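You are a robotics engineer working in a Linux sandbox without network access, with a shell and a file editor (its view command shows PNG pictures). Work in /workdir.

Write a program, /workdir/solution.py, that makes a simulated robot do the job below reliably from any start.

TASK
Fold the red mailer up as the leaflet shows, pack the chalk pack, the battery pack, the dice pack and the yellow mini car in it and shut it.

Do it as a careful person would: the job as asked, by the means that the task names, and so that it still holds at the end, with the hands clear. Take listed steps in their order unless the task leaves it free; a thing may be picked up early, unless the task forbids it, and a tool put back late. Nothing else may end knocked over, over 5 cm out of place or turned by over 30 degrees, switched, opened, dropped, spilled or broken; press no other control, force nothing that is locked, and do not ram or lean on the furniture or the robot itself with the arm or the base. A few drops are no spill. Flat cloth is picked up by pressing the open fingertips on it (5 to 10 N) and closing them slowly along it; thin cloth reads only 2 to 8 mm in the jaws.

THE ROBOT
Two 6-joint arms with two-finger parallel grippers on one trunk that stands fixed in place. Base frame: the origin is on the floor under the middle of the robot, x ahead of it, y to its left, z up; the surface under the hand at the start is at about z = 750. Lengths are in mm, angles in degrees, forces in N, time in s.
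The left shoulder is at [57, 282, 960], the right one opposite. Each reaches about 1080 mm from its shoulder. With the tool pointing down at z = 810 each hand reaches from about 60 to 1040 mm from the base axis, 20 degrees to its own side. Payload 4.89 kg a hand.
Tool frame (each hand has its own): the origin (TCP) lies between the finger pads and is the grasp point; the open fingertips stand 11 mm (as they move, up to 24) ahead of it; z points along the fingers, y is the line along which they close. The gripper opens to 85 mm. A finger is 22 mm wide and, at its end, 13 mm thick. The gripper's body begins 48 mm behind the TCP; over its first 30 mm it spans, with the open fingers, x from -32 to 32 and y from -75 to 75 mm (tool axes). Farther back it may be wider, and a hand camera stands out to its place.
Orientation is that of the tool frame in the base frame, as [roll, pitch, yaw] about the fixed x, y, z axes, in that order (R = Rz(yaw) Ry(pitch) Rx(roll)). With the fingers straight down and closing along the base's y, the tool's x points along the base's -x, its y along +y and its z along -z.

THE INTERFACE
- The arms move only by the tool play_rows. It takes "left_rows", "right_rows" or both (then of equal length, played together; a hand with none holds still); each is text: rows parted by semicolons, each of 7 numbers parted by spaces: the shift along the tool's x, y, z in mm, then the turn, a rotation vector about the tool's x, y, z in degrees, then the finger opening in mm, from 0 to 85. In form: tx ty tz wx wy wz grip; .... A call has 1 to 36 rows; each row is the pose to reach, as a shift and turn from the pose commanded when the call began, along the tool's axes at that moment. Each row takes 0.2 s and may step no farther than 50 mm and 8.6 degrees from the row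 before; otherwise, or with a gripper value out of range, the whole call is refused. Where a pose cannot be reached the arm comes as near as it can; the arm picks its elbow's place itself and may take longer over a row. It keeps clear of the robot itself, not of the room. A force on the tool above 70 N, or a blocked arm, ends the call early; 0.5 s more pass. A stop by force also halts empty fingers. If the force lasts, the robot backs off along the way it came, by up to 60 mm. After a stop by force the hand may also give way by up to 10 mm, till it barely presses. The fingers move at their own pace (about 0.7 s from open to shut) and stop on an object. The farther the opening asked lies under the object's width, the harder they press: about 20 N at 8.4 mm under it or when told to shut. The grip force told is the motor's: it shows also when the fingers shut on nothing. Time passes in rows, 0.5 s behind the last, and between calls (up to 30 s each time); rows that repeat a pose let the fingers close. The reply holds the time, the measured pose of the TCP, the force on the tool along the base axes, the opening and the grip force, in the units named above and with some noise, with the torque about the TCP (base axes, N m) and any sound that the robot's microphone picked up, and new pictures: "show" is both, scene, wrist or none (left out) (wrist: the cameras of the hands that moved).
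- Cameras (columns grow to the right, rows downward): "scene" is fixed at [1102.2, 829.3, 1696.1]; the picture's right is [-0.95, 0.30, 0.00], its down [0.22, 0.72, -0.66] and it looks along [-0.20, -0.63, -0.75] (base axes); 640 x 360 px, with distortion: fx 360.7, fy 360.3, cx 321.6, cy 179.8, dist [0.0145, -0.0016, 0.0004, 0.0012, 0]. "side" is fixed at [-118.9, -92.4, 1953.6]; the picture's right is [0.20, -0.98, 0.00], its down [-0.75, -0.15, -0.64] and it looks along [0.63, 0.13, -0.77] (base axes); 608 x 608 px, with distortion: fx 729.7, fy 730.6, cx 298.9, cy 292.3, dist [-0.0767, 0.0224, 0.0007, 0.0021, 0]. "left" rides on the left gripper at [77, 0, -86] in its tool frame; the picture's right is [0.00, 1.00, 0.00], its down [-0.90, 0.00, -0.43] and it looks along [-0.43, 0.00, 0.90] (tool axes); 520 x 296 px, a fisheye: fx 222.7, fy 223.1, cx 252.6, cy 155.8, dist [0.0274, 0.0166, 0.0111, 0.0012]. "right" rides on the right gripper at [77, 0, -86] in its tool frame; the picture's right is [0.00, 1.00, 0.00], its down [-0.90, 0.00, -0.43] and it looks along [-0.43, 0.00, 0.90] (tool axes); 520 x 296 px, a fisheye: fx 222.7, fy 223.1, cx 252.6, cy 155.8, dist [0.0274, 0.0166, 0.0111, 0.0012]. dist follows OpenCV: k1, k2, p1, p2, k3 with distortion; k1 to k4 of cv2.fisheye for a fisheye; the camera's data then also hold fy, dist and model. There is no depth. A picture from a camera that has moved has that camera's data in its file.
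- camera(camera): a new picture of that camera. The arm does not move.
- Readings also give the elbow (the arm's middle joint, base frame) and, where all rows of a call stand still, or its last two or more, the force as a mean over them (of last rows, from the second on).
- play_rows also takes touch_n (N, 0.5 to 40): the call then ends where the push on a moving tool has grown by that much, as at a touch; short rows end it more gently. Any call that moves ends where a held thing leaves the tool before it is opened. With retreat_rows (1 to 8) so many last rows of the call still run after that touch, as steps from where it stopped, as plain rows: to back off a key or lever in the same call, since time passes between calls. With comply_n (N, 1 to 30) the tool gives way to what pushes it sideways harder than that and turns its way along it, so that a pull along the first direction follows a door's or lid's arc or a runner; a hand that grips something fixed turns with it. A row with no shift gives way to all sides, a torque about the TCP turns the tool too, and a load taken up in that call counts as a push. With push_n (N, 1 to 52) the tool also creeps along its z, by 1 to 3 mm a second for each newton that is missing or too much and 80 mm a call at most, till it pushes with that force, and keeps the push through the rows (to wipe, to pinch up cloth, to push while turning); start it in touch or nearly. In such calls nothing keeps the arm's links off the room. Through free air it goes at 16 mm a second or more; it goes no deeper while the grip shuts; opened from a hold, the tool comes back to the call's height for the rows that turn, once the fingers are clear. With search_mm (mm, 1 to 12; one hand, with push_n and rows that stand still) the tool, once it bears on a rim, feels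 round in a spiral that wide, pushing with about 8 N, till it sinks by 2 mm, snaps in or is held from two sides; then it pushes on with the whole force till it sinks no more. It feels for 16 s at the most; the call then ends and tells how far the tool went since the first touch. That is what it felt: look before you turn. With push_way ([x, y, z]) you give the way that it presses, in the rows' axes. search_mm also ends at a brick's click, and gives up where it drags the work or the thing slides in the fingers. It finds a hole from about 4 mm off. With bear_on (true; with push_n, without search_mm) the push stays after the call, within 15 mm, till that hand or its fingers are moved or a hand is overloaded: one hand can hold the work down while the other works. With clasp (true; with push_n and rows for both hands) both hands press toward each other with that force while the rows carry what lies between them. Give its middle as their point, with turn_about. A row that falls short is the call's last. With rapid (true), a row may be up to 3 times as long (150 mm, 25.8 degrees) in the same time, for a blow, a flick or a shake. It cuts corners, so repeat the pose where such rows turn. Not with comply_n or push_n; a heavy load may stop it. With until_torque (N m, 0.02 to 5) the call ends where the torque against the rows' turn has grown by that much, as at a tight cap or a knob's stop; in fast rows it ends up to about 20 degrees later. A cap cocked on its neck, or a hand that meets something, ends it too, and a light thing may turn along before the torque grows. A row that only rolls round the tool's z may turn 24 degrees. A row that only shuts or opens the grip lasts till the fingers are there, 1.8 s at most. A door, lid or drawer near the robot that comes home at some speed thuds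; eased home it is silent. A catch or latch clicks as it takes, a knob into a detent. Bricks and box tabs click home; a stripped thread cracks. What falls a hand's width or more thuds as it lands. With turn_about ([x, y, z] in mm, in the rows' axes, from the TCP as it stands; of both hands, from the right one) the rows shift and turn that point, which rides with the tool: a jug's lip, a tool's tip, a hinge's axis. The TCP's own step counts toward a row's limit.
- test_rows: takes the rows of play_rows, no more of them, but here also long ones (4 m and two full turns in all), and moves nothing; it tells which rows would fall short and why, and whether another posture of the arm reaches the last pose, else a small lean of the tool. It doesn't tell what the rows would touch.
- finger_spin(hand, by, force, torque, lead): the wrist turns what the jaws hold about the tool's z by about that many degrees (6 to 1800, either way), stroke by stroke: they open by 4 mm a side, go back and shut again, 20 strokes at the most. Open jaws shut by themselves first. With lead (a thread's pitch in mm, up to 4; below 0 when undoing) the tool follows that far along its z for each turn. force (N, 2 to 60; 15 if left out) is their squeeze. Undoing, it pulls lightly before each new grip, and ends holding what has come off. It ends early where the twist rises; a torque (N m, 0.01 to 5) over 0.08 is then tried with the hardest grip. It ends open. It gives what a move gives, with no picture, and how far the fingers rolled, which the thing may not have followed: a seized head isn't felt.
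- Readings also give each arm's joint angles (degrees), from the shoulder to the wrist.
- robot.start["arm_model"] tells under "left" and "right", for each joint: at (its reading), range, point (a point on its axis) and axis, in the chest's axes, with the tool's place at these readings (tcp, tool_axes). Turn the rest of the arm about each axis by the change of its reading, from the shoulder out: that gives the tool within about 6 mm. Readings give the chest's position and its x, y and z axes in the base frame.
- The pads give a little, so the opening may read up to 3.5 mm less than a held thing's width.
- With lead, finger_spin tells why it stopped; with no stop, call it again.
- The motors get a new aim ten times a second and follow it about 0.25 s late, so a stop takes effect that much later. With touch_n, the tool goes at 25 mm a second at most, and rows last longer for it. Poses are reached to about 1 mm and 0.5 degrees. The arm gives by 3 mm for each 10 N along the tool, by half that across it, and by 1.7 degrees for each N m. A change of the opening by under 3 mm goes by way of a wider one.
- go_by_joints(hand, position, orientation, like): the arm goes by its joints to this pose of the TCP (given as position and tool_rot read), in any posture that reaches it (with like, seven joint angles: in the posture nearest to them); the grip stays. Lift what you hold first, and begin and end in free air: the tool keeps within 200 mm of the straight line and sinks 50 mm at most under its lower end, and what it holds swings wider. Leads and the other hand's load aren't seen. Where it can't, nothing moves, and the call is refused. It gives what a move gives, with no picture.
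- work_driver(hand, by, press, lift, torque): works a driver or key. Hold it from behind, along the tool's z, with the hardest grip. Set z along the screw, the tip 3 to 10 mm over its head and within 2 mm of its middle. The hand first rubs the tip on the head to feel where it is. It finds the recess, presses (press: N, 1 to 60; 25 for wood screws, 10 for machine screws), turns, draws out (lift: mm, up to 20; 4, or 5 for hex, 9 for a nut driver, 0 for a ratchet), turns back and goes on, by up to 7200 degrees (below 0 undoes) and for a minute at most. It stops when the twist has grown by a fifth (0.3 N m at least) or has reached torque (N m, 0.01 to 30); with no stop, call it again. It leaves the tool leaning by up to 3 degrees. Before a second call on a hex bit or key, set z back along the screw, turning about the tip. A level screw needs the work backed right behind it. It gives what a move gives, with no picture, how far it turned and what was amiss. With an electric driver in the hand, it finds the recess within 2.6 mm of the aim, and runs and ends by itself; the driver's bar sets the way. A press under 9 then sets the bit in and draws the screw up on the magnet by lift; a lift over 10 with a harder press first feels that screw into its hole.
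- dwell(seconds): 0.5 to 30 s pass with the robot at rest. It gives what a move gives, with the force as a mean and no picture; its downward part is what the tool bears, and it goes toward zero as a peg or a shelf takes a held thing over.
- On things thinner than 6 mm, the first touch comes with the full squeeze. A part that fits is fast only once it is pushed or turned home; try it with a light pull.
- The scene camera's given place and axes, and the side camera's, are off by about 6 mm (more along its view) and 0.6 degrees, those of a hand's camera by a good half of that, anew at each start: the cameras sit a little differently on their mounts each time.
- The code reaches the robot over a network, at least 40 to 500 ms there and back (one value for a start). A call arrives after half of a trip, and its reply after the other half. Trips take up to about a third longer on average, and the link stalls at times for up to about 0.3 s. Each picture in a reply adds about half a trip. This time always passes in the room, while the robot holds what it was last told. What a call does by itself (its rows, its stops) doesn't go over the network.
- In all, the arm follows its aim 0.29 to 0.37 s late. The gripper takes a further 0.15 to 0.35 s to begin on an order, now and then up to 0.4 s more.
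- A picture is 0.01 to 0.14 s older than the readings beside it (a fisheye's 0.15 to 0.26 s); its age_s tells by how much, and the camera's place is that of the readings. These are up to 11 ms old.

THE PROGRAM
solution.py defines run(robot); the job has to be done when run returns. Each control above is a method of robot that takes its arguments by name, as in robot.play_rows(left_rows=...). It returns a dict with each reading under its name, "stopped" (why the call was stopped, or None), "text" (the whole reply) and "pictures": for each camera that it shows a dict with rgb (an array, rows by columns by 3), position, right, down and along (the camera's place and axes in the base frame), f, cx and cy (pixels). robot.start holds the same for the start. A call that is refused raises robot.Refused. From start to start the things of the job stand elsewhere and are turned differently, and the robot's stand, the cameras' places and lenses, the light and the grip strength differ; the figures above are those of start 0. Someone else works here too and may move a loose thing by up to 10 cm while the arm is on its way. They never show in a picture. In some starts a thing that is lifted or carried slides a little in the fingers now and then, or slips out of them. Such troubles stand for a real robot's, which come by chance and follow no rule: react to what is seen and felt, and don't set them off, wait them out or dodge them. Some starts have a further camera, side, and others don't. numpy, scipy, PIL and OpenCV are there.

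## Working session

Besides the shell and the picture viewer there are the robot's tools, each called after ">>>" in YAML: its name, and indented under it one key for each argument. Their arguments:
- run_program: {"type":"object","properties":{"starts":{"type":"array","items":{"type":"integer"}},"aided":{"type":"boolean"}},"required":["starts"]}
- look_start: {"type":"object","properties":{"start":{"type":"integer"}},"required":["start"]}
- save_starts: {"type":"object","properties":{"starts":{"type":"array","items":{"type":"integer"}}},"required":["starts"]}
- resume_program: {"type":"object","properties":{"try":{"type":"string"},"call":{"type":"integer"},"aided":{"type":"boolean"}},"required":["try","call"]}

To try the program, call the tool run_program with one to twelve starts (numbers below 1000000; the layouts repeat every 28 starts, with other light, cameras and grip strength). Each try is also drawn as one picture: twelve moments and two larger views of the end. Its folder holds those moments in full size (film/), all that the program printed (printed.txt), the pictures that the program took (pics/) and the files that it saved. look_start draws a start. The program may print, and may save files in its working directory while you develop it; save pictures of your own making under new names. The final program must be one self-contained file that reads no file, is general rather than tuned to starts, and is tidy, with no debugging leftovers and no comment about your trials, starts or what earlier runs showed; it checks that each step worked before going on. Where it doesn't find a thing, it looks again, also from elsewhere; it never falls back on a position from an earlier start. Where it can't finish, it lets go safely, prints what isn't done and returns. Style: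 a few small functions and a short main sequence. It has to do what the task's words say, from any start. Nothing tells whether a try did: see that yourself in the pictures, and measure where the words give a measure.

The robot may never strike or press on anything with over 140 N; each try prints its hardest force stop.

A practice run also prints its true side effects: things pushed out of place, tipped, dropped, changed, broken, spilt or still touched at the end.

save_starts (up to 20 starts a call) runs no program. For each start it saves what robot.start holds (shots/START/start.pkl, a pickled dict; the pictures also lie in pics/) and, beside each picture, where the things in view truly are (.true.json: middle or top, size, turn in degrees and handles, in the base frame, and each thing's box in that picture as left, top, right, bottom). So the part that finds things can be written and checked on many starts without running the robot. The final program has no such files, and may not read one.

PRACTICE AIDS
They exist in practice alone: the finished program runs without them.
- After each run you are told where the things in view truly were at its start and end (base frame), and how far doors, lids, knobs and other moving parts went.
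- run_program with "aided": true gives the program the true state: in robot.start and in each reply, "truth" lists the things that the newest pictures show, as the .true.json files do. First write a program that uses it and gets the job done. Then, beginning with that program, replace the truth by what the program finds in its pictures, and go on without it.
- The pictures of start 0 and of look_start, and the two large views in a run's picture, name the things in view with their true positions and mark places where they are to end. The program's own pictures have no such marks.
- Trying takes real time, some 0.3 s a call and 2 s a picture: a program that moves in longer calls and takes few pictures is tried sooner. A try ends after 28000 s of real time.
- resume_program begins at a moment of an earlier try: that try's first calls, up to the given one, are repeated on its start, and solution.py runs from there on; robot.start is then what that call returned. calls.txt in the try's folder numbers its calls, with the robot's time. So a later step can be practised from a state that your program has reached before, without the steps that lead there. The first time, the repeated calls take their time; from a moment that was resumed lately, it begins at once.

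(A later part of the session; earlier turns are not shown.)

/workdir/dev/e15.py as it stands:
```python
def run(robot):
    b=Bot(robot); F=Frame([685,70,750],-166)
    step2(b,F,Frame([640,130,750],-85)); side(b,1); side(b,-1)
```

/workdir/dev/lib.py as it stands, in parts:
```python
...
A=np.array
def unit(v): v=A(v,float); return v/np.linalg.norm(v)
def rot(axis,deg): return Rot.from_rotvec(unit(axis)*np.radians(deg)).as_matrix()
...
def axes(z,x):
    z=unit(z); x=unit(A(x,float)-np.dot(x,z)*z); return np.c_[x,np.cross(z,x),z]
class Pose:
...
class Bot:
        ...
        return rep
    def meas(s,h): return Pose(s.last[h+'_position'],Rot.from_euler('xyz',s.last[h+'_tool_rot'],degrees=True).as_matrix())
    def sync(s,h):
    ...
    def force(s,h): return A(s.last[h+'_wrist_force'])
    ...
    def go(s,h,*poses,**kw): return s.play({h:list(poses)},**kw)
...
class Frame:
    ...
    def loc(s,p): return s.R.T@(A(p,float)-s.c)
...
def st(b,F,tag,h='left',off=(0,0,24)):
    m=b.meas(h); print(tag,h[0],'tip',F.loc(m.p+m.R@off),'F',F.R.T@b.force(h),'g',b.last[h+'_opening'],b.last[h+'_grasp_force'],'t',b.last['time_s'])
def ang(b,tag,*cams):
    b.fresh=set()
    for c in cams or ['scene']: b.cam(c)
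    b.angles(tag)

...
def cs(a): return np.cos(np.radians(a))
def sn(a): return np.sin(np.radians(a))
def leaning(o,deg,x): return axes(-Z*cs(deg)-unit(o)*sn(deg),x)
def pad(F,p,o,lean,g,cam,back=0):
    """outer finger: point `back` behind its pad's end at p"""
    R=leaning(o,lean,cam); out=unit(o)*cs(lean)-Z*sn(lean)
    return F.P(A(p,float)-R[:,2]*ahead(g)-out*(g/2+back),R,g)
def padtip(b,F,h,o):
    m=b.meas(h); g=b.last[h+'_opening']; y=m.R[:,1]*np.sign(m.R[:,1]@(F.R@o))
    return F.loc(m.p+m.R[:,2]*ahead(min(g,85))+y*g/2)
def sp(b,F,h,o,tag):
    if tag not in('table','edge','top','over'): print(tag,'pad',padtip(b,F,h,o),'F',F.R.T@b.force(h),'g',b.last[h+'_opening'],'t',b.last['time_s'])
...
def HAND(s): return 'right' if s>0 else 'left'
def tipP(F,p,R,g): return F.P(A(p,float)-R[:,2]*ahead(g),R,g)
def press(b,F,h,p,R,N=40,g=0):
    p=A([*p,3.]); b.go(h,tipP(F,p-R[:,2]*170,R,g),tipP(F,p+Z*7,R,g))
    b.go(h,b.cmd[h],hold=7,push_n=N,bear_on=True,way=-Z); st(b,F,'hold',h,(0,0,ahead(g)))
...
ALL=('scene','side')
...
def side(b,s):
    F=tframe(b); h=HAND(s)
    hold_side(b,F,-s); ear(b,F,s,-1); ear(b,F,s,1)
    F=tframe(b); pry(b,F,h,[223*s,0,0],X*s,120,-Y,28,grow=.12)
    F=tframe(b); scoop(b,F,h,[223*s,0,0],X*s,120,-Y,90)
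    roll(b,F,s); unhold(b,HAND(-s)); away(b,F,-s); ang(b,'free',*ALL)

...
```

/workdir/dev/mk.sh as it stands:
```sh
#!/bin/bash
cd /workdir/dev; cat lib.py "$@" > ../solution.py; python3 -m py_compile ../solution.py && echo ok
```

>>> run_program:
  starts: [19]
  aided: true

```text
start 19: the program ran to its end; ended at 318 s after 165 calls; force stops 0; side effects: none; picture: runs/032_start19/film.png
truly, at the start (base frame, mm): red mailer middle [685.0, 70.0, 751.0], turned -166.0 degrees; chalk pack middle [514.0, -242.0, 767.0], turned 52.0 degrees; red mailer inside top [686.0, 66.0, 753.0], turned -166.0 degrees; battery pack middle [456.0, -202.0, 767.0], turned 58.0 degrees; dice pack middle [399.0, -161.0, 768.0], turned 64.0 degrees; yellow mini car middle [571.0, -282.0, 769.0], turned 49.0 degrees; goods board middle [485.0, -222.0, 754.0], turned 55.0 degrees; red mailer right front ear middle [544.0, 123.0, 751.0], turned to -0.0 degrees (shut 90.0, open 0.0); red mailer right outer wall middle [556.0, 39.0, 751.0], turned to -0.0 degrees (shut 90.0, open 0.0); red mailer right wall top middle [524.0, 31.0, 751.0], turned to 0.0 degrees (shut 90.0, open 0.0); red mailer right inner wall middle [493.0, 24.0, 751.0], turned to 0.0 degrees (shut 90.0, open 0.0); red mailer right lid wing middle [615.0, -123.0, 751.0], turned to 0.0 degrees (shut 90.0, open 0.0); red mailer front wall middle [665.0, 154.0, 751.0], turned to 0.0 degrees (shut 90.0, open 0.0); red mailer right back ear middle [584.0, -41.0, 751.0], turned to 0.0 degrees (shut 90.0, open 0.0); red mailer back wall middle [706.0, -13.0, 751.0], turned to -0.0 degrees (shut 90.0, open 0.0); red mailer tuck flap middle [745.0, -174.0, 751.0], turned to -0.0 degrees (shut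 90.0, open 0.0)
truly, at the end (base frame, mm): red mailer middle [642.0, 128.0, 751.0], turned -85.0 degrees; chalk pack middle [514.0, -242.0, 767.0], turned 52.0 degrees; red mailer inside top [646.0, 129.0, 753.0], turned -85.0 degrees; battery pack middle [456.0, -202.0, 767.0], turned 58.0 degrees; dice pack middle [399.0, -161.0, 768.0], turned 64.0 degrees; yellow mini car middle [571.0, -282.0, 769.0], turned 49.0 degrees; red mailer left lid wing middle [709.0, 249.0, 863.0], turned to -0.0 degrees (shut 90.0, open 0.0); red mailer left wall top middle [632.0, 228.0, 811.0], turned to 80.9 degrees (shut 90.0, open 0.0); red mailer left outer wall middle [632.0, 232.0, 781.0], turned to 89.6 degrees (shut 90.0, open 0.0); red mailer right lid wing middle [730.0, 23.0, 863.0], turned to 1.1 degrees (shut 90.0, open 0.0); red mailer right inner wall middle [660.0, -69.0, 752.0], turned to -0.6 degrees (shut 90.0, open 0.0); red mailer right front ear middle [618.0, 25.0, 781.0], turned to 88.5 degrees (shut 90.0, open 0.0); red mailer right wall top middle [657.0, -37.0, 752.0], turned to 0.7 degrees (shut 90.0, open 0.0); red mailer lid middle [719.0, 136.0, 862.0], turned to -17.0 degrees (shut 90.0, open 0.0); red mailer tuck flap middle [747.0, 138.0, 938.0], turned to -0.2 degrees (shut 90.0, open 0.0); red mailer right outer wall middle [654.0, -4.0, 752.0], turned to 0.2 degrees (shut 90.0, open 0.0)
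truly, parts that move: red mailer right front ear turns from 90 (shut) to 0 (open) degrees: -0 at the start, -68 to 153 on the way, 88.5 at the end; red mailer right outer wall turns from 90 (shut) to 0 (open) degrees: -0 at the start, -0 to 0.7 on the way, 0.2 at the end; red mailer right wall top turns from 90 (shut) to 0 (open) degrees: 0 at the start, 0 to 0.7 on the way, 0.7 at the end; red mailer right inner wall turns from 90 (shut) to 0 (open) degrees: 0 at the start, -1.5 to 0.1 on the way, -0.6 at the end; red mailer right lid wing turns from 90 (shut) to 0 (open) degrees: 0 at the start, 0 to 5.8 on the way, 1.1 at the end; red mailer front wall turns from 90 (shut) to 0 (open) degrees: 0 at the start, 0 to 157.7 on the way, 86 at the end; red mailer right back ear turns from 90 (shut) to 0 (open) degrees: 0 at the start, -73 to 148.3 on the way, 86.3 at the end; red mailer back wall turns from 90 (shut) to 0 (open) degrees: -0 at the start, -0 to 159.3 on the way, 87.3 at the end
8 0.4] g 85.7 t 47.8
   (left)
free bw=94 fw=45 lfe=-0 l=-17 rbe=-42 rfe=0 rlw=1 row=0 rwt=-0 tf=-0 686.0 70.0 751.0 -168.0 0
pinch 2.8 15.4 [0.9 0.2 0.4]
dragged bw=89 fw=43 lfe=-0 liw=-0 llw=-0 low=0 lwt=-0 l=-17 rfe=0 row=0 637.0 127.0 751.0 -85.0 0
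hold l tip [-50.3  20.3   3. ] F [ -0.9 -10.2  40. ] g 0.0 15.1 t 121.2
free bw=86 fw=94 lbe=-41 lfe=-38 llw=-0 low=0 lwt=-0 l=-17 rfe=-38 tf=-0 638.0 128.0 751.0 -84.0 0
hold l tip [-56.  -12.6   4. ] F [-2.1 -9.7 40.2] g 0.0 10.0 t 151.1
ear r tip [ 78.6 -28.   12.1] F [0.9 0.1 0.3] g 0.0 15.9 t 158.2
ear r tip [78.2 29.5 13.4] F [-0.1  0.   0.2] g 0.0 17.1 t 171.8
edge 2.8 z 0.2 nip pad [205.5  -1.7  56.2] F [-0.  -0.2 -0.1] g 85.1 t 188.5
a r tip [87.3 -1.   5.2] F [-0.2 -0.7 -0.1] g 34.7 0.1 t 209.0
a bw=86 fw=88 lbe=-41 lfe=-38 low=0 lwt=-0 rbe=86 rfe=89 row=0 rwt=1 641.0 128.0 751.0 -85.0 0
b r tip [101.3   0.5  11. ] F [-0.5  2.1  3.6] g 3.4 16.2 t 213.2
b bw=86 fw=88 lbe=-41 lfe=-38 low=0 rbe=88 rfe=88 riw=-1 row=0 rwt=1 641.0 128.0 751.0 -85.0 0
c r tip [100.9   0.3   7.5] F [-0.8  0.7  6.1] g 3.4 15.3 t 215.1
c bw=91 fw=92 lbe=-41 lfe=-38 low=0 rbe=89 rfe=89 riw=-1 row=0 rwt=1 641.0 128.0 751.0 -85.0 0
top r tip [99.9 -0.4 44.7] F [-0.6 -4.2 16.1] g 0.0 10.4 t 224.8
r5 bw=91 fw=92 lbe=-41 lfe=-38 liw=-0 llw=-0 low=0 lwt=-0 l=-17 rlw=1 641.0 128.0 751.0 -85.0 0
free lfe=-38 liw=-0 llw=-0 l=-17 rbe=86 rfe=89 riw=-1 rlw=1 row=0 rwt=1 641.0 128.0 751.0 -85.0 0
hold r tip [ 53.1 -14.3   4.1] F [ 3.  -9.4 40.9] g 0.0 10.4 t 238.1
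ear l tip [-78.6 -30.    9.7] F [ 0.2 -0.7  3.7] g 0.0 14.8 t 245.7
ear l tip [-79.6  26.1   9.6] F [-1.6 -1.   3. ] g 0.0 14.4 t 259.4
edge 3.0 z -2.3 nip pad [-205.5   -2.2   55.9] F [-3.5 -1.3  0.1] g 85.0 t 276.1
a l tip [-88.3   1.2   5.2] F [0.1 0.4 0.3] g 35.6 0.8 t 296.5
a bw=87 fw=86 lbe=89 lfe=89 liw=56 low=89 lwt=98 rbe=86 rfe=88 row=0 643.0 129.0 751.0 -85.0 0
b l tip [-100.1    0.5    8.3] F [ 2.6 -0.3 -4.3] g 9.5 13.8 t 300.7
b bw=87 fw=86 lbe=90 lfe=90 liw=109 low=90 lwt=71 rbe=86 rfe=88 row=0 642.0 129.0 751.0 -85.0 0
c l tip [-100.1    0.5    8.3] F [-0.1 -0.9  7. ] g 9.5 13.4 t 302.6
c bw=87 fw=86 lbe=90 lfe=90 liw=109 low=90 lwt=71 rbe=86 rfe=88 row=0 642.0 129.0 751.0 -85.0 0
   | heard: click, click
top l tip [-101.7   -0.7   62. ] F [-0.2 -3.7 14.9] g 0.0 10.4 t 312.2
r5 bw=87 fw=86 llw=-0 l=-17 rbe=86 rfe=88 riw=-1 rlw=1 row=0 rwt=1 643.0 129.0 751.0 -85.0 0
free lfe=90 liw=98 llw=-0 low=90 lwt=81 l=-17 rfe=88 riw=-1 rlw=1 rwt=1 642.0 128.0 751.0 -85.0 0
```

```bash
cd /workdir
cat >> dev/lib.py <<'E'

LOG=open('log.txt','w')
def print(*a,**k):
    import builtins; builtins.print(*a,**k,file=LOG,flush=True)
def pry(b,F,h,edge,o,r,cam,top,grow=0):
    edge=A(edge,float); o=unit(o); ow=F.R@o
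    P=lambda p: pad(F,p,o,2.5,85,cam)
    b.go(h,P(edge+8*o+Z*70),P(edge+8*o+Z*15))
    for k in range(4):
        b.go(h,P(edge+8*o+Z*12),P(edge+7*o+Z*4.5))
        b.go(h,b.cmd[h],hold=5,push_n=4,way=-Z); c=b.cmd[h]
        b.go(h,*[Pose(c.p-ow*k,c.R) for k in range(2,20,2)],touch_n=7); c=b.cmd[h]; e=padtip(b,F,h,o)
        at=lambda a,d: Pose(c.p+Z*(2+r*sn(a))-ow*(d+r*(1-cs(a))),c.R)
        comp=4; s=''
        for i in range(3):
            b.go(h,Pose(c.p-ow*comp,c.R),hold=1); f=b.force(h)@ow; s+=' %.1f'%f
            if f>9.5: break
            comp+=np.clip((11.5-f)/2.5,1,3)
        b.go(h,Pose(c.p-ow*comp+Z,c.R),at(100/r,comp),at(250/r,comp+.3),at(400/r,comp+.6)); f=b.force(h)@ow
        print('edge %.1f z %.1f comp %.1f'%((e-edge)@o,e[2],comp),s,'lift %.1f'%f)
        if f>3.5: break
        b.go(h,at(400/r,-8))
    b.go(h,*[at(a,comp+grow*a) for a in np.linspace(650/r,top,2+int(top/7))]); sp(b,F,h,o,'nip')
    b.go(h,*[at(a,comp+grow*a) for a in np.arange(top,top*.4,-8)],at(top*.4,-15),at(top*.4,-25),P(edge+15*o+Z*(r*sn(top*.5)+25))); ang(b,'nipped')
def roll(b,F,s):
    h=HAND(s); o=s*X
    M=lambda x,z,l,g: tipP(F,[s*x,0,z],leaning(o,l,-Y),g)
    b.go(h,M(260,110,45,35),M(225,45,45,35),M(165,75,45,35),M(125,80,45,35),mm=20)
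    b.go(h,M(100,68,42,35),M(92,55,38,35),M(90,40,20,35),M(88,22,5,36),M(88,6,0,36),mm=8); st(b,F,'a',h)
    b.go(h,*[M(105.5-g/2,6+(36-g)*.15,0,g) for g in range(33,8,-3)],M(100,10,0,0),hold=6); st(b,F,'b',h); ang(b,'b',*ALL)
    b.go(h,M(100,8,0,22),hold=3); b.go(h,M(100,72,0,22)); b.go(h,M(100,72,0,0),hold=3); b.go(h,M(100,65,0,0))
    b.go(h,b.cmd[h],hold=8,push_n=20); st(b,F,'top',h)
    b.go(h,M(100,100,0,0),M(200,150,20,25))
E
sed -i 's/\[223\*s,0,0\]/[225.5*s,0,0]/g; s/X\*s,120,-Y/X*s,122,-Y/g' dev/lib.py
dev/mk.sh e15.py
```

```text
ok
```

>>> run_program:
  starts: [19,47]
  aided: true

```text
start 19: the program crashed; ended at 106 s after 52 calls; force stops 1, the hardest at 70 N; side effects: none; picture: runs/033_start19/film.png
truly, at the start (base frame, mm): red mailer middle [685.0, 70.0, 751.0], turned -166.0 degrees; chalk pack middle [514.0, -242.0, 767.0], turned 52.0 degrees; red mailer inside top [686.0, 66.0, 753.0], turned -166.0 degrees; battery pack middle [456.0, -202.0, 767.0], turned 58.0 degrees; dice pack middle [399.0, -161.0, 768.0], turned 64.0 degrees; yellow mini car middle [571.0, -282.0, 769.0], turned 49.0 degrees; goods board middle [485.0, -222.0, 754.0], turned 55.0 degrees; red mailer right front ear middle [544.0, 123.0, 751.0], turned to -0.0 degrees (shut 90.0, open 0.0); red mailer right outer wall middle [556.0, 39.0, 751.0], turned to -0.0 degrees (shut 90.0, open 0.0); red mailer right wall top middle [524.0, 31.0, 751.0], turned to 0.0 degrees (shut 90.0, open 0.0); red mailer right inner wall middle [493.0, 24.0, 751.0], turned to 0.0 degrees (shut 90.0, open 0.0); red mailer right lid wing middle [615.0, -123.0, 751.0], turned to 0.0 degrees (shut 90.0, open 0.0); red mailer front wall middle [665.0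, 154.0, 751.0], turned to 0.0 degrees (shut 90.0, open 0.0); red mailer right back ear middle [584.0, -41.0, 751.0], turned to 0.0 degrees (shut 90.0, open 0.0); red mailer back wall middle [706.0, -13.0, 751.0], turned to -0.0 degrees (shut 90.0, open 0.0); red mailer tuck flap middle [745.0, -174.0, 751.0], turned to -0.0 degrees (shut 90.0, open 0.0)
truly, at the end (base frame, mm): red mailer middle [686.0, 69.0, 751.0], turned -167.0 degrees; chalk pack middle [514.0, -242.0, 767.0], turned 52.0 degrees; red mailer inside top [687.0, 65.0, 753.0], turned -167.0 degrees; battery pack middle [456.0, -202.0, 767.0], turned 58.0 degrees; dice pack middle [399.0, -161.0, 768.0], turned 64.0 degrees; yellow mini car middle [571.0, -282.0, 769.0], turned 49.0 degrees; red mailer front wall middle [666.0, 153.0, 752.0], turned to 0.1 degrees (shut 90.0, open 0.0); red mailer left front ear middle [788.0, 180.0, 752.0], turned to 0.0 degrees (shut 90.0, open 0.0); red mailer right front ear middle [545.0, 123.0, 752.0], turned to 0.1 degrees (shut 90.0, open 0.0); red mailer left outer wall middle [815.0, 100.0, 752.0], turned to 0.0 degrees (shut 90.0, open 0.0); red mailer left wall top middle [847.0, 107.0, 752.0], turned to 0.0 degrees (shut 90.0, open 0.0); red mailer back wall middle [698.0, 16.0, 781.0], turned to 94.0 degrees (shut 90.0, open 0.0); red mailer left inner wall middle [879.0, 114.0, 752.0], turned to -0.0 degrees (shut 90.0, open 0.0); red mailer right outer wall middle [556.0, 39.0, 752.0], turned to 0.1 degrees (shut 90.0, open 0.0); red mailer lid middle [700.0, 8.0, 864.0], turned to -15.6 degrees (shut 90.0, open 0.0); red mailer right wall top middle [524.0, 31.0, 752.0], turned to -0.0 degrees (shut 90.0, open 0.0)
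truly, parts that move: red mailer right front ear turns from 90 (shut) to 0 (open) degrees: -0 at the start, -0 to 0.1 on the way, 0.1 at the end; red mailer right outer wall turns from 90 (shut) to 0 (open) degrees: -0 at the start, -0 to 0.2 on the way, 0.1 at the end; red mailer right wall top turns from 90 (shut) to 0 (open) degrees: 0 at the start, 0 to 0 on the way, -0 at the end; red mailer right inner wall turns from 90 (shut) to 0 (open) degrees: 0 at the start, 0 to 0 on the way, -0 at the end; red mailer right lid wing turns from 90 (shut) to 0 (open) degrees: 0 at the start, 0 to 7.3 on the way, 1.4 at the end; red mailer front wall turns from 90 (shut) to 0 (open) degrees: 0 at the start, 0 to 5.6 on the way, 0.1 at the end; red mailer right back ear turns from 90 (shut) to 0 (open) degrees: 0 at the start, -74.5 to 0 on the way, -42.4 at the end; red mailer back wall turns from 90 (shut) to 0 (open) degrees: -0 at the start, -0 to 159.7 on the way, 94 at the end
Traceback (most recent call last):
  File "solution.py", line 320, in run
    step2(b,F,Frame([640,130,750],-85)); side(b,1); side(b,-1)
    ~~~~~^^^^^^^^^^^^^^^^^^^^^^^^^^^^^^
  File "solution.py", line 254, in step2
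    carry(b,'left',F,G,now(b,'front wall'),-35,X); ang(b,'dragged',*ALL)
    ~~~~~^^^^^^^^^^^^^^^^^^^^^^^^^^^^^^^^^^^^^^^^
  File "solution.py", line 161, in carry
    b.go(h,T(F,130,24),T(F,70,24),T(F,30,24)); b.go(h,T(F,30,0),hold=2); print('pinch',b.last[h+'_opening'],b.last[h+'_grasp_force'],b.force(h))
    ~~~~^^^^^^^^^^^^^^^^^^^^^^^^^^^^^^^^^^^^^
  File "solution.py", line 68, in go
    def go(s,h,*poses,**kw): return s.play({h:list(poses)},**kw)
                                    ~~~~~~^^^^^^^^^^^^^^^^^^^^^^
  File "solution.py", line 63, in play
    if 'touch_n' not in kw: raise RuntimeError(rep['stopped'])
                            ^^^^^^^^^^^^^^^^^^^^^^^^^^^^^^^^^^
RuntimeError: stopped in row 13 (left hand): the force on the tool passed its limit at 70 N (the readings are from after the stop); the commanded pose is now the measured one

start 47: the program ran to its end; ended at 368 s after 161 calls; force stops 0; side effects: none; picture: runs/033_start47/film.png
truly, at the start (base frame, mm): red mailer middle [685.0, 70.0, 751.0], turned -166.0 degrees; chalk pack middle [514.0, -242.0, 767.0], turned 52.0 degrees; red mailer inside top [686.0, 66.0, 753.0], turned -166.0 degrees; battery pack middle [456.0, -202.0, 767.0], turned 58.0 degrees; dice pack middle [399.0, -162.0, 768.0], turned 64.0 degrees; yellow mini car middle [571.0, -282.0, 769.0], turned 49.0 degrees; red mailer right front ear middle [544.0, 123.0, 751.0], turned to -0.0 degrees (shut 90.0, open 0.0); red mailer right outer wall middle [556.0, 39.0, 751.0], turned to -0.0 degrees (shut 90.0, open 0.0); red mailer right wall top middle [524.0, 31.0, 751.0], turned to 0.0 degrees (shut 90.0, open 0.0); red mailer right inner wall middle [493.0, 23.0, 751.0], turned to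 0.0 degrees (shut 90.0, open 0.0); red mailer front wall middle [665.0, 154.0, 751.0], turned to 0.0 degrees (shut 90.0, open 0.0); goods board middle [485.0, -222.0, 754.0], turned 55.0 degrees; red mailer tuck flap middle [745.0, -174.0, 751.0], turned to -0.0 degrees (shut 90.0, open 0.0); red mailer right back ear middle [584.0, -42.0, 751.0], turned to 0.0 degrees (shut 90.0, open 0.0); red mailer right lid wing middle [615.0, -123.0, 751.0], turned to 0.0 degrees (shut 90.0, open 0.0); red mailer back wall middle [706.0, -14.0, 751.0], turned to -0.0 degrees (shut 90.0, open 0.0)
truly, at the end (base frame, mm): red mailer middle [644.0, 132.0, 751.0], turned -84.0 degrees; chalk pack middle [514.0, -242.0, 767.0], turned 52.0 degrees; red mailer inside top [648.0, 133.0, 753.0], turned -84.0 degrees; battery pack middle [456.0, -202.0, 767.0], turned 58.0 degrees; dice pack middle [399.0, -162.0, 768.0], turned 64.0 degrees; yellow mini car middle [571.0, -282.0, 769.0], turned 49.0 degrees; red mailer left lid wing middle [711.0, 254.0, 862.0], turned to 0.0 degrees (shut 90.0, open 0.0); red mailer left wall top middle [633.0, 232.0, 811.0], turned to 89.1 degrees (shut 90.0, open 0.0); red mailer left outer wall middle [633.0, 235.0, 781.0], turned to 89.5 degrees (shut 90.0, open 0.0); red mailer left inner wall middle [634.0, 228.0, 782.0], turned to 90.2 degrees (shut 90.0, open 0.0); red mailer left back ear middle [666.0, 235.0, 781.0], turned to 89.5 degrees (shut 90.0, open 0.0); red mailer left front ear middle [601.0, 229.0, 781.0], turned to 89.5 degrees (shut 90.0, open 0.0); red mailer right wall top middle [654.0, 33.0, 811.0], turned to 86.2 degrees (shut 90.0, open 0.0); red mailer right lid wing middle [734.0, 28.0, 863.0], turned to 1.1 degrees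 (shut 90.0, open 0.0); red mailer right front ear middle [621.0, 29.0, 781.0], turned to 89.5 degrees (shut 90.0, open 0.0); red mailer right outer wall middle [654.0, 29.0, 781.0], turned to 89.5 degrees (shut 90.0, open 0.0)
truly, parts that move: red mailer right front ear turns from 90 (shut) to 0 (open) degrees: -0 at the start, -68.9 to 153.9 on the way, 89.5 at the end; red mailer right outer wall turns from 90 (shut) to 0 (open) degrees: -0 at the start, -0 to 90.4 on the way, 89.5 at the end; red mailer right wall top turns from 90 (shut) to 0 (open) degrees: 0 at the start, 0 to 98.6 on the way, 86.2 at the end; red mailer right inner wall turns from 90 (shut) to 0 (open) degrees: 0 at the start, 0 to 109.4 on the way, 93.1 at the end; red mailer front wall turns from 90 (shut) to 0 (open) degrees: 0 at the start, 0 to 158 on the way, 87.8 at the end; red mailer tuck flap turns from 90 (shut) to 0 (open) degrees: -0 at the start, -0.4 to -0 on the way, -0.3 at the end; red mailer right back ear turns from 90 (shut) to 0 (open) degrees: 0 at the start, -72.6 to 146 on the way, 89.5 at the end; red mailer right lid wing turns from 90 (shut) to 0 (open) degrees: 0 at the start, 0 to 6.9 on the way, 1.1 at the end
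```

```bash
cd /workdir; for d in runs/033*; do grep -E '^(edge|nip |b |top|   \|)' $d/log.txt; tail -1 $d/log.txt; tail -1 $d/calls.txt; echo; done
```

```text
edge -0.2 z -0.2 comp 4.0  10.2 lift 9.2
nip pad [ -40.  -104.7   29.9] F [-0.1  0.8 -0.6] g 85.5 t 18.2
edge 3.3 z -0.1 comp 4.0  9.9 lift 10.8
nip pad [116.3 192.8  73.8] F [5.  6.9 2.4] g 85.8 t 56.4
free bw=94 fw=0 lfe=0 llw=-0 l=-16 rfe=0 rlw=1 row=0 rwt=-0 tf=-1 686.0 69.0 751.0 -167.0 0
52 106.1 s play_rows

edge -0.1 z -0.1 comp 4.0  11.9 lift 12.0
nip pad [ -40.3 -106.    28.7] F [-1.4 -9.1 -0.1] g 85.5 t 20.6
edge 3.0 z 0.0 comp 4.0  12.0 lift 12.3
nip pad [116.7 189.7  75.1] F [2.4 6.6 2.2] g 85.5 t 61.9
edge 0.9 z 0.0 comp 4.0  11.2 lift 9.8
nip pad [206.2  -0.8  57. ] F [ 3.7 -0.7  0.9] g 85.2 t 221.0
b r tip [100.3  -0.3   9.3] F [-3.2 -0.5 -2. ] g 9.0 23.9 t 250.2
b bw=87 fw=88 lbe=-41 lfe=-38 low=0 rbe=90 rfe=90 riw=109 row=90 rwt=71 643.0 132.0 751.0 -85.0 0
   | heard: click, click
top r tip [99.1  0.3 61.5] F [ 0.3 -6.  20.5] g 0.0 14.0 t 260.7
edge 1.1 z -3.5 comp 4.0  10.5 lift 11.6
nip pad [-204.6   -2.5   55.2] F [-3.3  0.6  0.4] g 85.2 t 321.8
b l tip [-100.4   -0.     8.4] F [-1.7  1.  -6. ] g 9.2 18.6 t 349.0
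b lbe=90 lfe=90 liw=109 low=90 lwt=71 rbe=90 rfe=90 riw=93 row=90 rwt=86 644.0 133.0 752.0 -84.0 0
   | heard: click, click
top l tip [-98.8   0.5  61.4] F [ 1.4 -4.3 18.5] g 0.0 14.2 t 359.3
free lbe=90 lfe=90 liw=90 llw=0 low=90 lwt=89 l=-18 rfe=90 rlw=1 row=90 rwt=86 644.0 132.0 751.0 -84.0 0
161 368.0 s camera
```

```bash
cd /workdir
cat > dev/kin.py <<'E'
def arm(h,p,R):
    """joint angles and link points of an arm whose TCP is at p, R"""
    k=1 if h=='right' else -1; B=A([60,-420*k,960.]); z=R[:,2]; W2=p-242*z; d=(W2-B)[:2]; r=np.hypot(*d)
    if r<140: return None
    az=np.degrees(np.arctan2(d[1],d[0])-k*np.arcsin(134/r)); e=A([cs(az),sn(az),0]); m=k*np.cross(Z,e)
    pitch=np.degrees(np.arctan2(z@e,-z[2])); a5=e*cs(pitch)+Z*sn(pitch); W1=W2-100*a5
    u,v=(W1-B)@e,(W1-B)[2]; L=np.hypot(u,v); c=(L*L-425**2-392.2**2)/(2*425*392.2)
    if c>1: return None
    bend=np.degrees(np.arccos(c)); sh=np.degrees(np.arctan2(u,v)-np.arctan2(392.2*sn(bend),425+392.2*cs(bend)))
    roll=np.degrees(np.arctan2(-R[:,0]@np.cross(z,a5),-R[:,0]@a5))
    E=B+425*(e*sn(sh)+Z*cs(sh))
    return A([az*k,sh,bend,sh+bend+pitch,np.degrees(np.arccos(z@m)),roll]),dict(B=B,E=E,W1=W1,W2=W2,m=m)
E
cat > /tmp/t.py <<'E'
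import os; os.chdir('/tmp')
exec(open('/workdir/dev/lib.py').read().replace("LOG=open('log.txt','w')","import sys; LOG=sys.stdout")); exec(open('/workdir/dev/kin.py').read())
import pickle
for s in (19,3):
    d=pickle.load(open(f'/workdir/shots/{s}/start.pkl','rb'))
    for h in('left','right'):
        print(arm(h,A(d[h+'_position']),Rot.from_euler('xyz',d[h+'_tool_rot'],degrees=True).as_matrix())[0],d[h+'_joint angles'])
# FK from the model for a general posture
for h in('left','right'):
    M=d['arm_model'][h]; q=A([10,30,0,80,140,60,50.]); p=A(M['tcp']); R=A(M['tool_axes']).T
    for i in range(6,-1,-1):
        if i==2: continue
        Q=rot(M['axis'][i],q[i]-M['at'][i]); p=A(M['point'][i])+Q@(p-A(M['point'][i])); R=Q@R
    print(h,arm(h,p+[0,0,960],R)[0])
F=Frame([687,71,750],-166)
for l,z in((66,56),(60,25),(52,11)):
    P=tipP(F,[-30,0,z],leaning(X,l,Y),0); a=arm('right',P.p,P.R); print(l,a[0],a[1]['W1'],a[1]['W1']-127*a[1]['m'])
F=Frame([644,132,750],-84); lam=21; u=A([0,sn(lam),cs(lam)]); n=A([0,-cs(lam),sn(lam)]); O=A([0,59.7,59.8])
for s in(1,-1):
  for cam in(1,-1):
    for th in(0,60,125):
        w=s*X*cs(th)+n*sn(th); be=45; R=axes(-(w*sn(be)+u*cs(be)),cam*(w*cs(be)-u*sn(be)))
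        P=tipP(F,O+s*91.8*X+u*62+w*22,R,0); a=arm(HAND(s),P.p,P.R); print(s,cam,th,a and a[0],a and F.loc(a[1]['W2']))
E
python3 /tmp/t.py
```

```text
[ 20.2  11.6  86.2  97.9  90.  -20.2] [20.2, 11.6, 0.0, 86.2, 97.8, 90.0, 20.2]
[ -2.3  -4.  109.8 105.7  90.   -2.3] [-2.3, -4.0, 0.0, 109.7, 105.7, 90.0, -2.3]
[ 11.1  18.1  88.3 106.5  90.  -11.1] [11.1, 18.1, 0.0, 88.3, 106.4, 90.0, 11.1]
[ -3.5   3.1 109.5 112.6  90.   -3.4] [-3.5, 3.2, 0.0, 109.4, 112.6, 90.0, -3.4]
left [ 10.  30.  80. 140.  60. -50.]
right [ 10.  30.  80. 140.  60.  50.]
66 [ 33.5  60.2  92.2 217.1 107.8 -81.8] [444.7  -4.1 823.8] [ 514.9 -110.   823.8]
60 [ 33.1  60.4  91.9 210.8 106.5 -80.2] [448.9  -6.  822.7] [ 518.4 -112.3  822.7]
52 [ 32.5  57.9  91.6 200.1 104.5 -78.3] [459.1  -6.6 847.6] [ 527.4 -113.7  847.6]
1 1 0 [  9.8  52.7  58.9  94.2  43.8 -84.9] [301.9 149.3 293.3]
1 1 60 [ 19.9  37.7  88.  149.8  74.5  -8.6] [196.8 -20.5 358.5]
1 1 125 [ 36.   51.1  57.9 112.  119.7  59.4] [-28.7 -11.3 354.9]
1 -1 0 [ 9.8 52.7 58.9 94.2 43.8 95.1] [301.9 149.3 293.3]
1 -1 60 [ 19.9  37.7  88.  149.8  74.5 171.4] [196.8 -20.5 358.5]
1 -1 125 [  36.    51.1   57.9  112.   119.7 -120.6] [-28.7 -11.3 354.9]
-1 1 0 [-13.3  38.5  82.8  93.9  48.   99.2] [-301.9  149.3  293.3]
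-1 1 60 [ -4.2  22.8 112.4 155.7  69.9  20.4] [-196.8  -20.5  358.5]
-1 1 125 [ 17.1  32.   93.5 132.4 119.1 -51.6] [ 28.7 -11.3 354.9]
-1 -1 0 [-13.3  38.5  82.8  93.9  48.  -80.8] [-301.9  149.3  293.3]
-1 -1 60 [  -4.2   22.8  112.4  155.7   69.9 -159.6] [-196.8  -20.5  358.5]
-1 -1 125 [ 17.1  32.   93.5 132.4 119.1 128.4] [ 28.7 -11.3 354.9]
```

```bash
cd /workdir; ls; ls dev; ls runs | tail -5
```

```text
__pycache__
dev
geo.py
pics
runs
shots
solution.py
start0
summ.py
e1.py
e10.py
e11.py
e12.py
e13.py
e14.py
e15.py
e16.py
e17.py
e2.py
e3.py
e4.py
e5.py
e6.py
e7.py
e8.py
e9.py
kin.py
lib.py
maps.py
mk.sh
vis.py
030_start19
031_start19
032_start19
033_start19
033_start47
```

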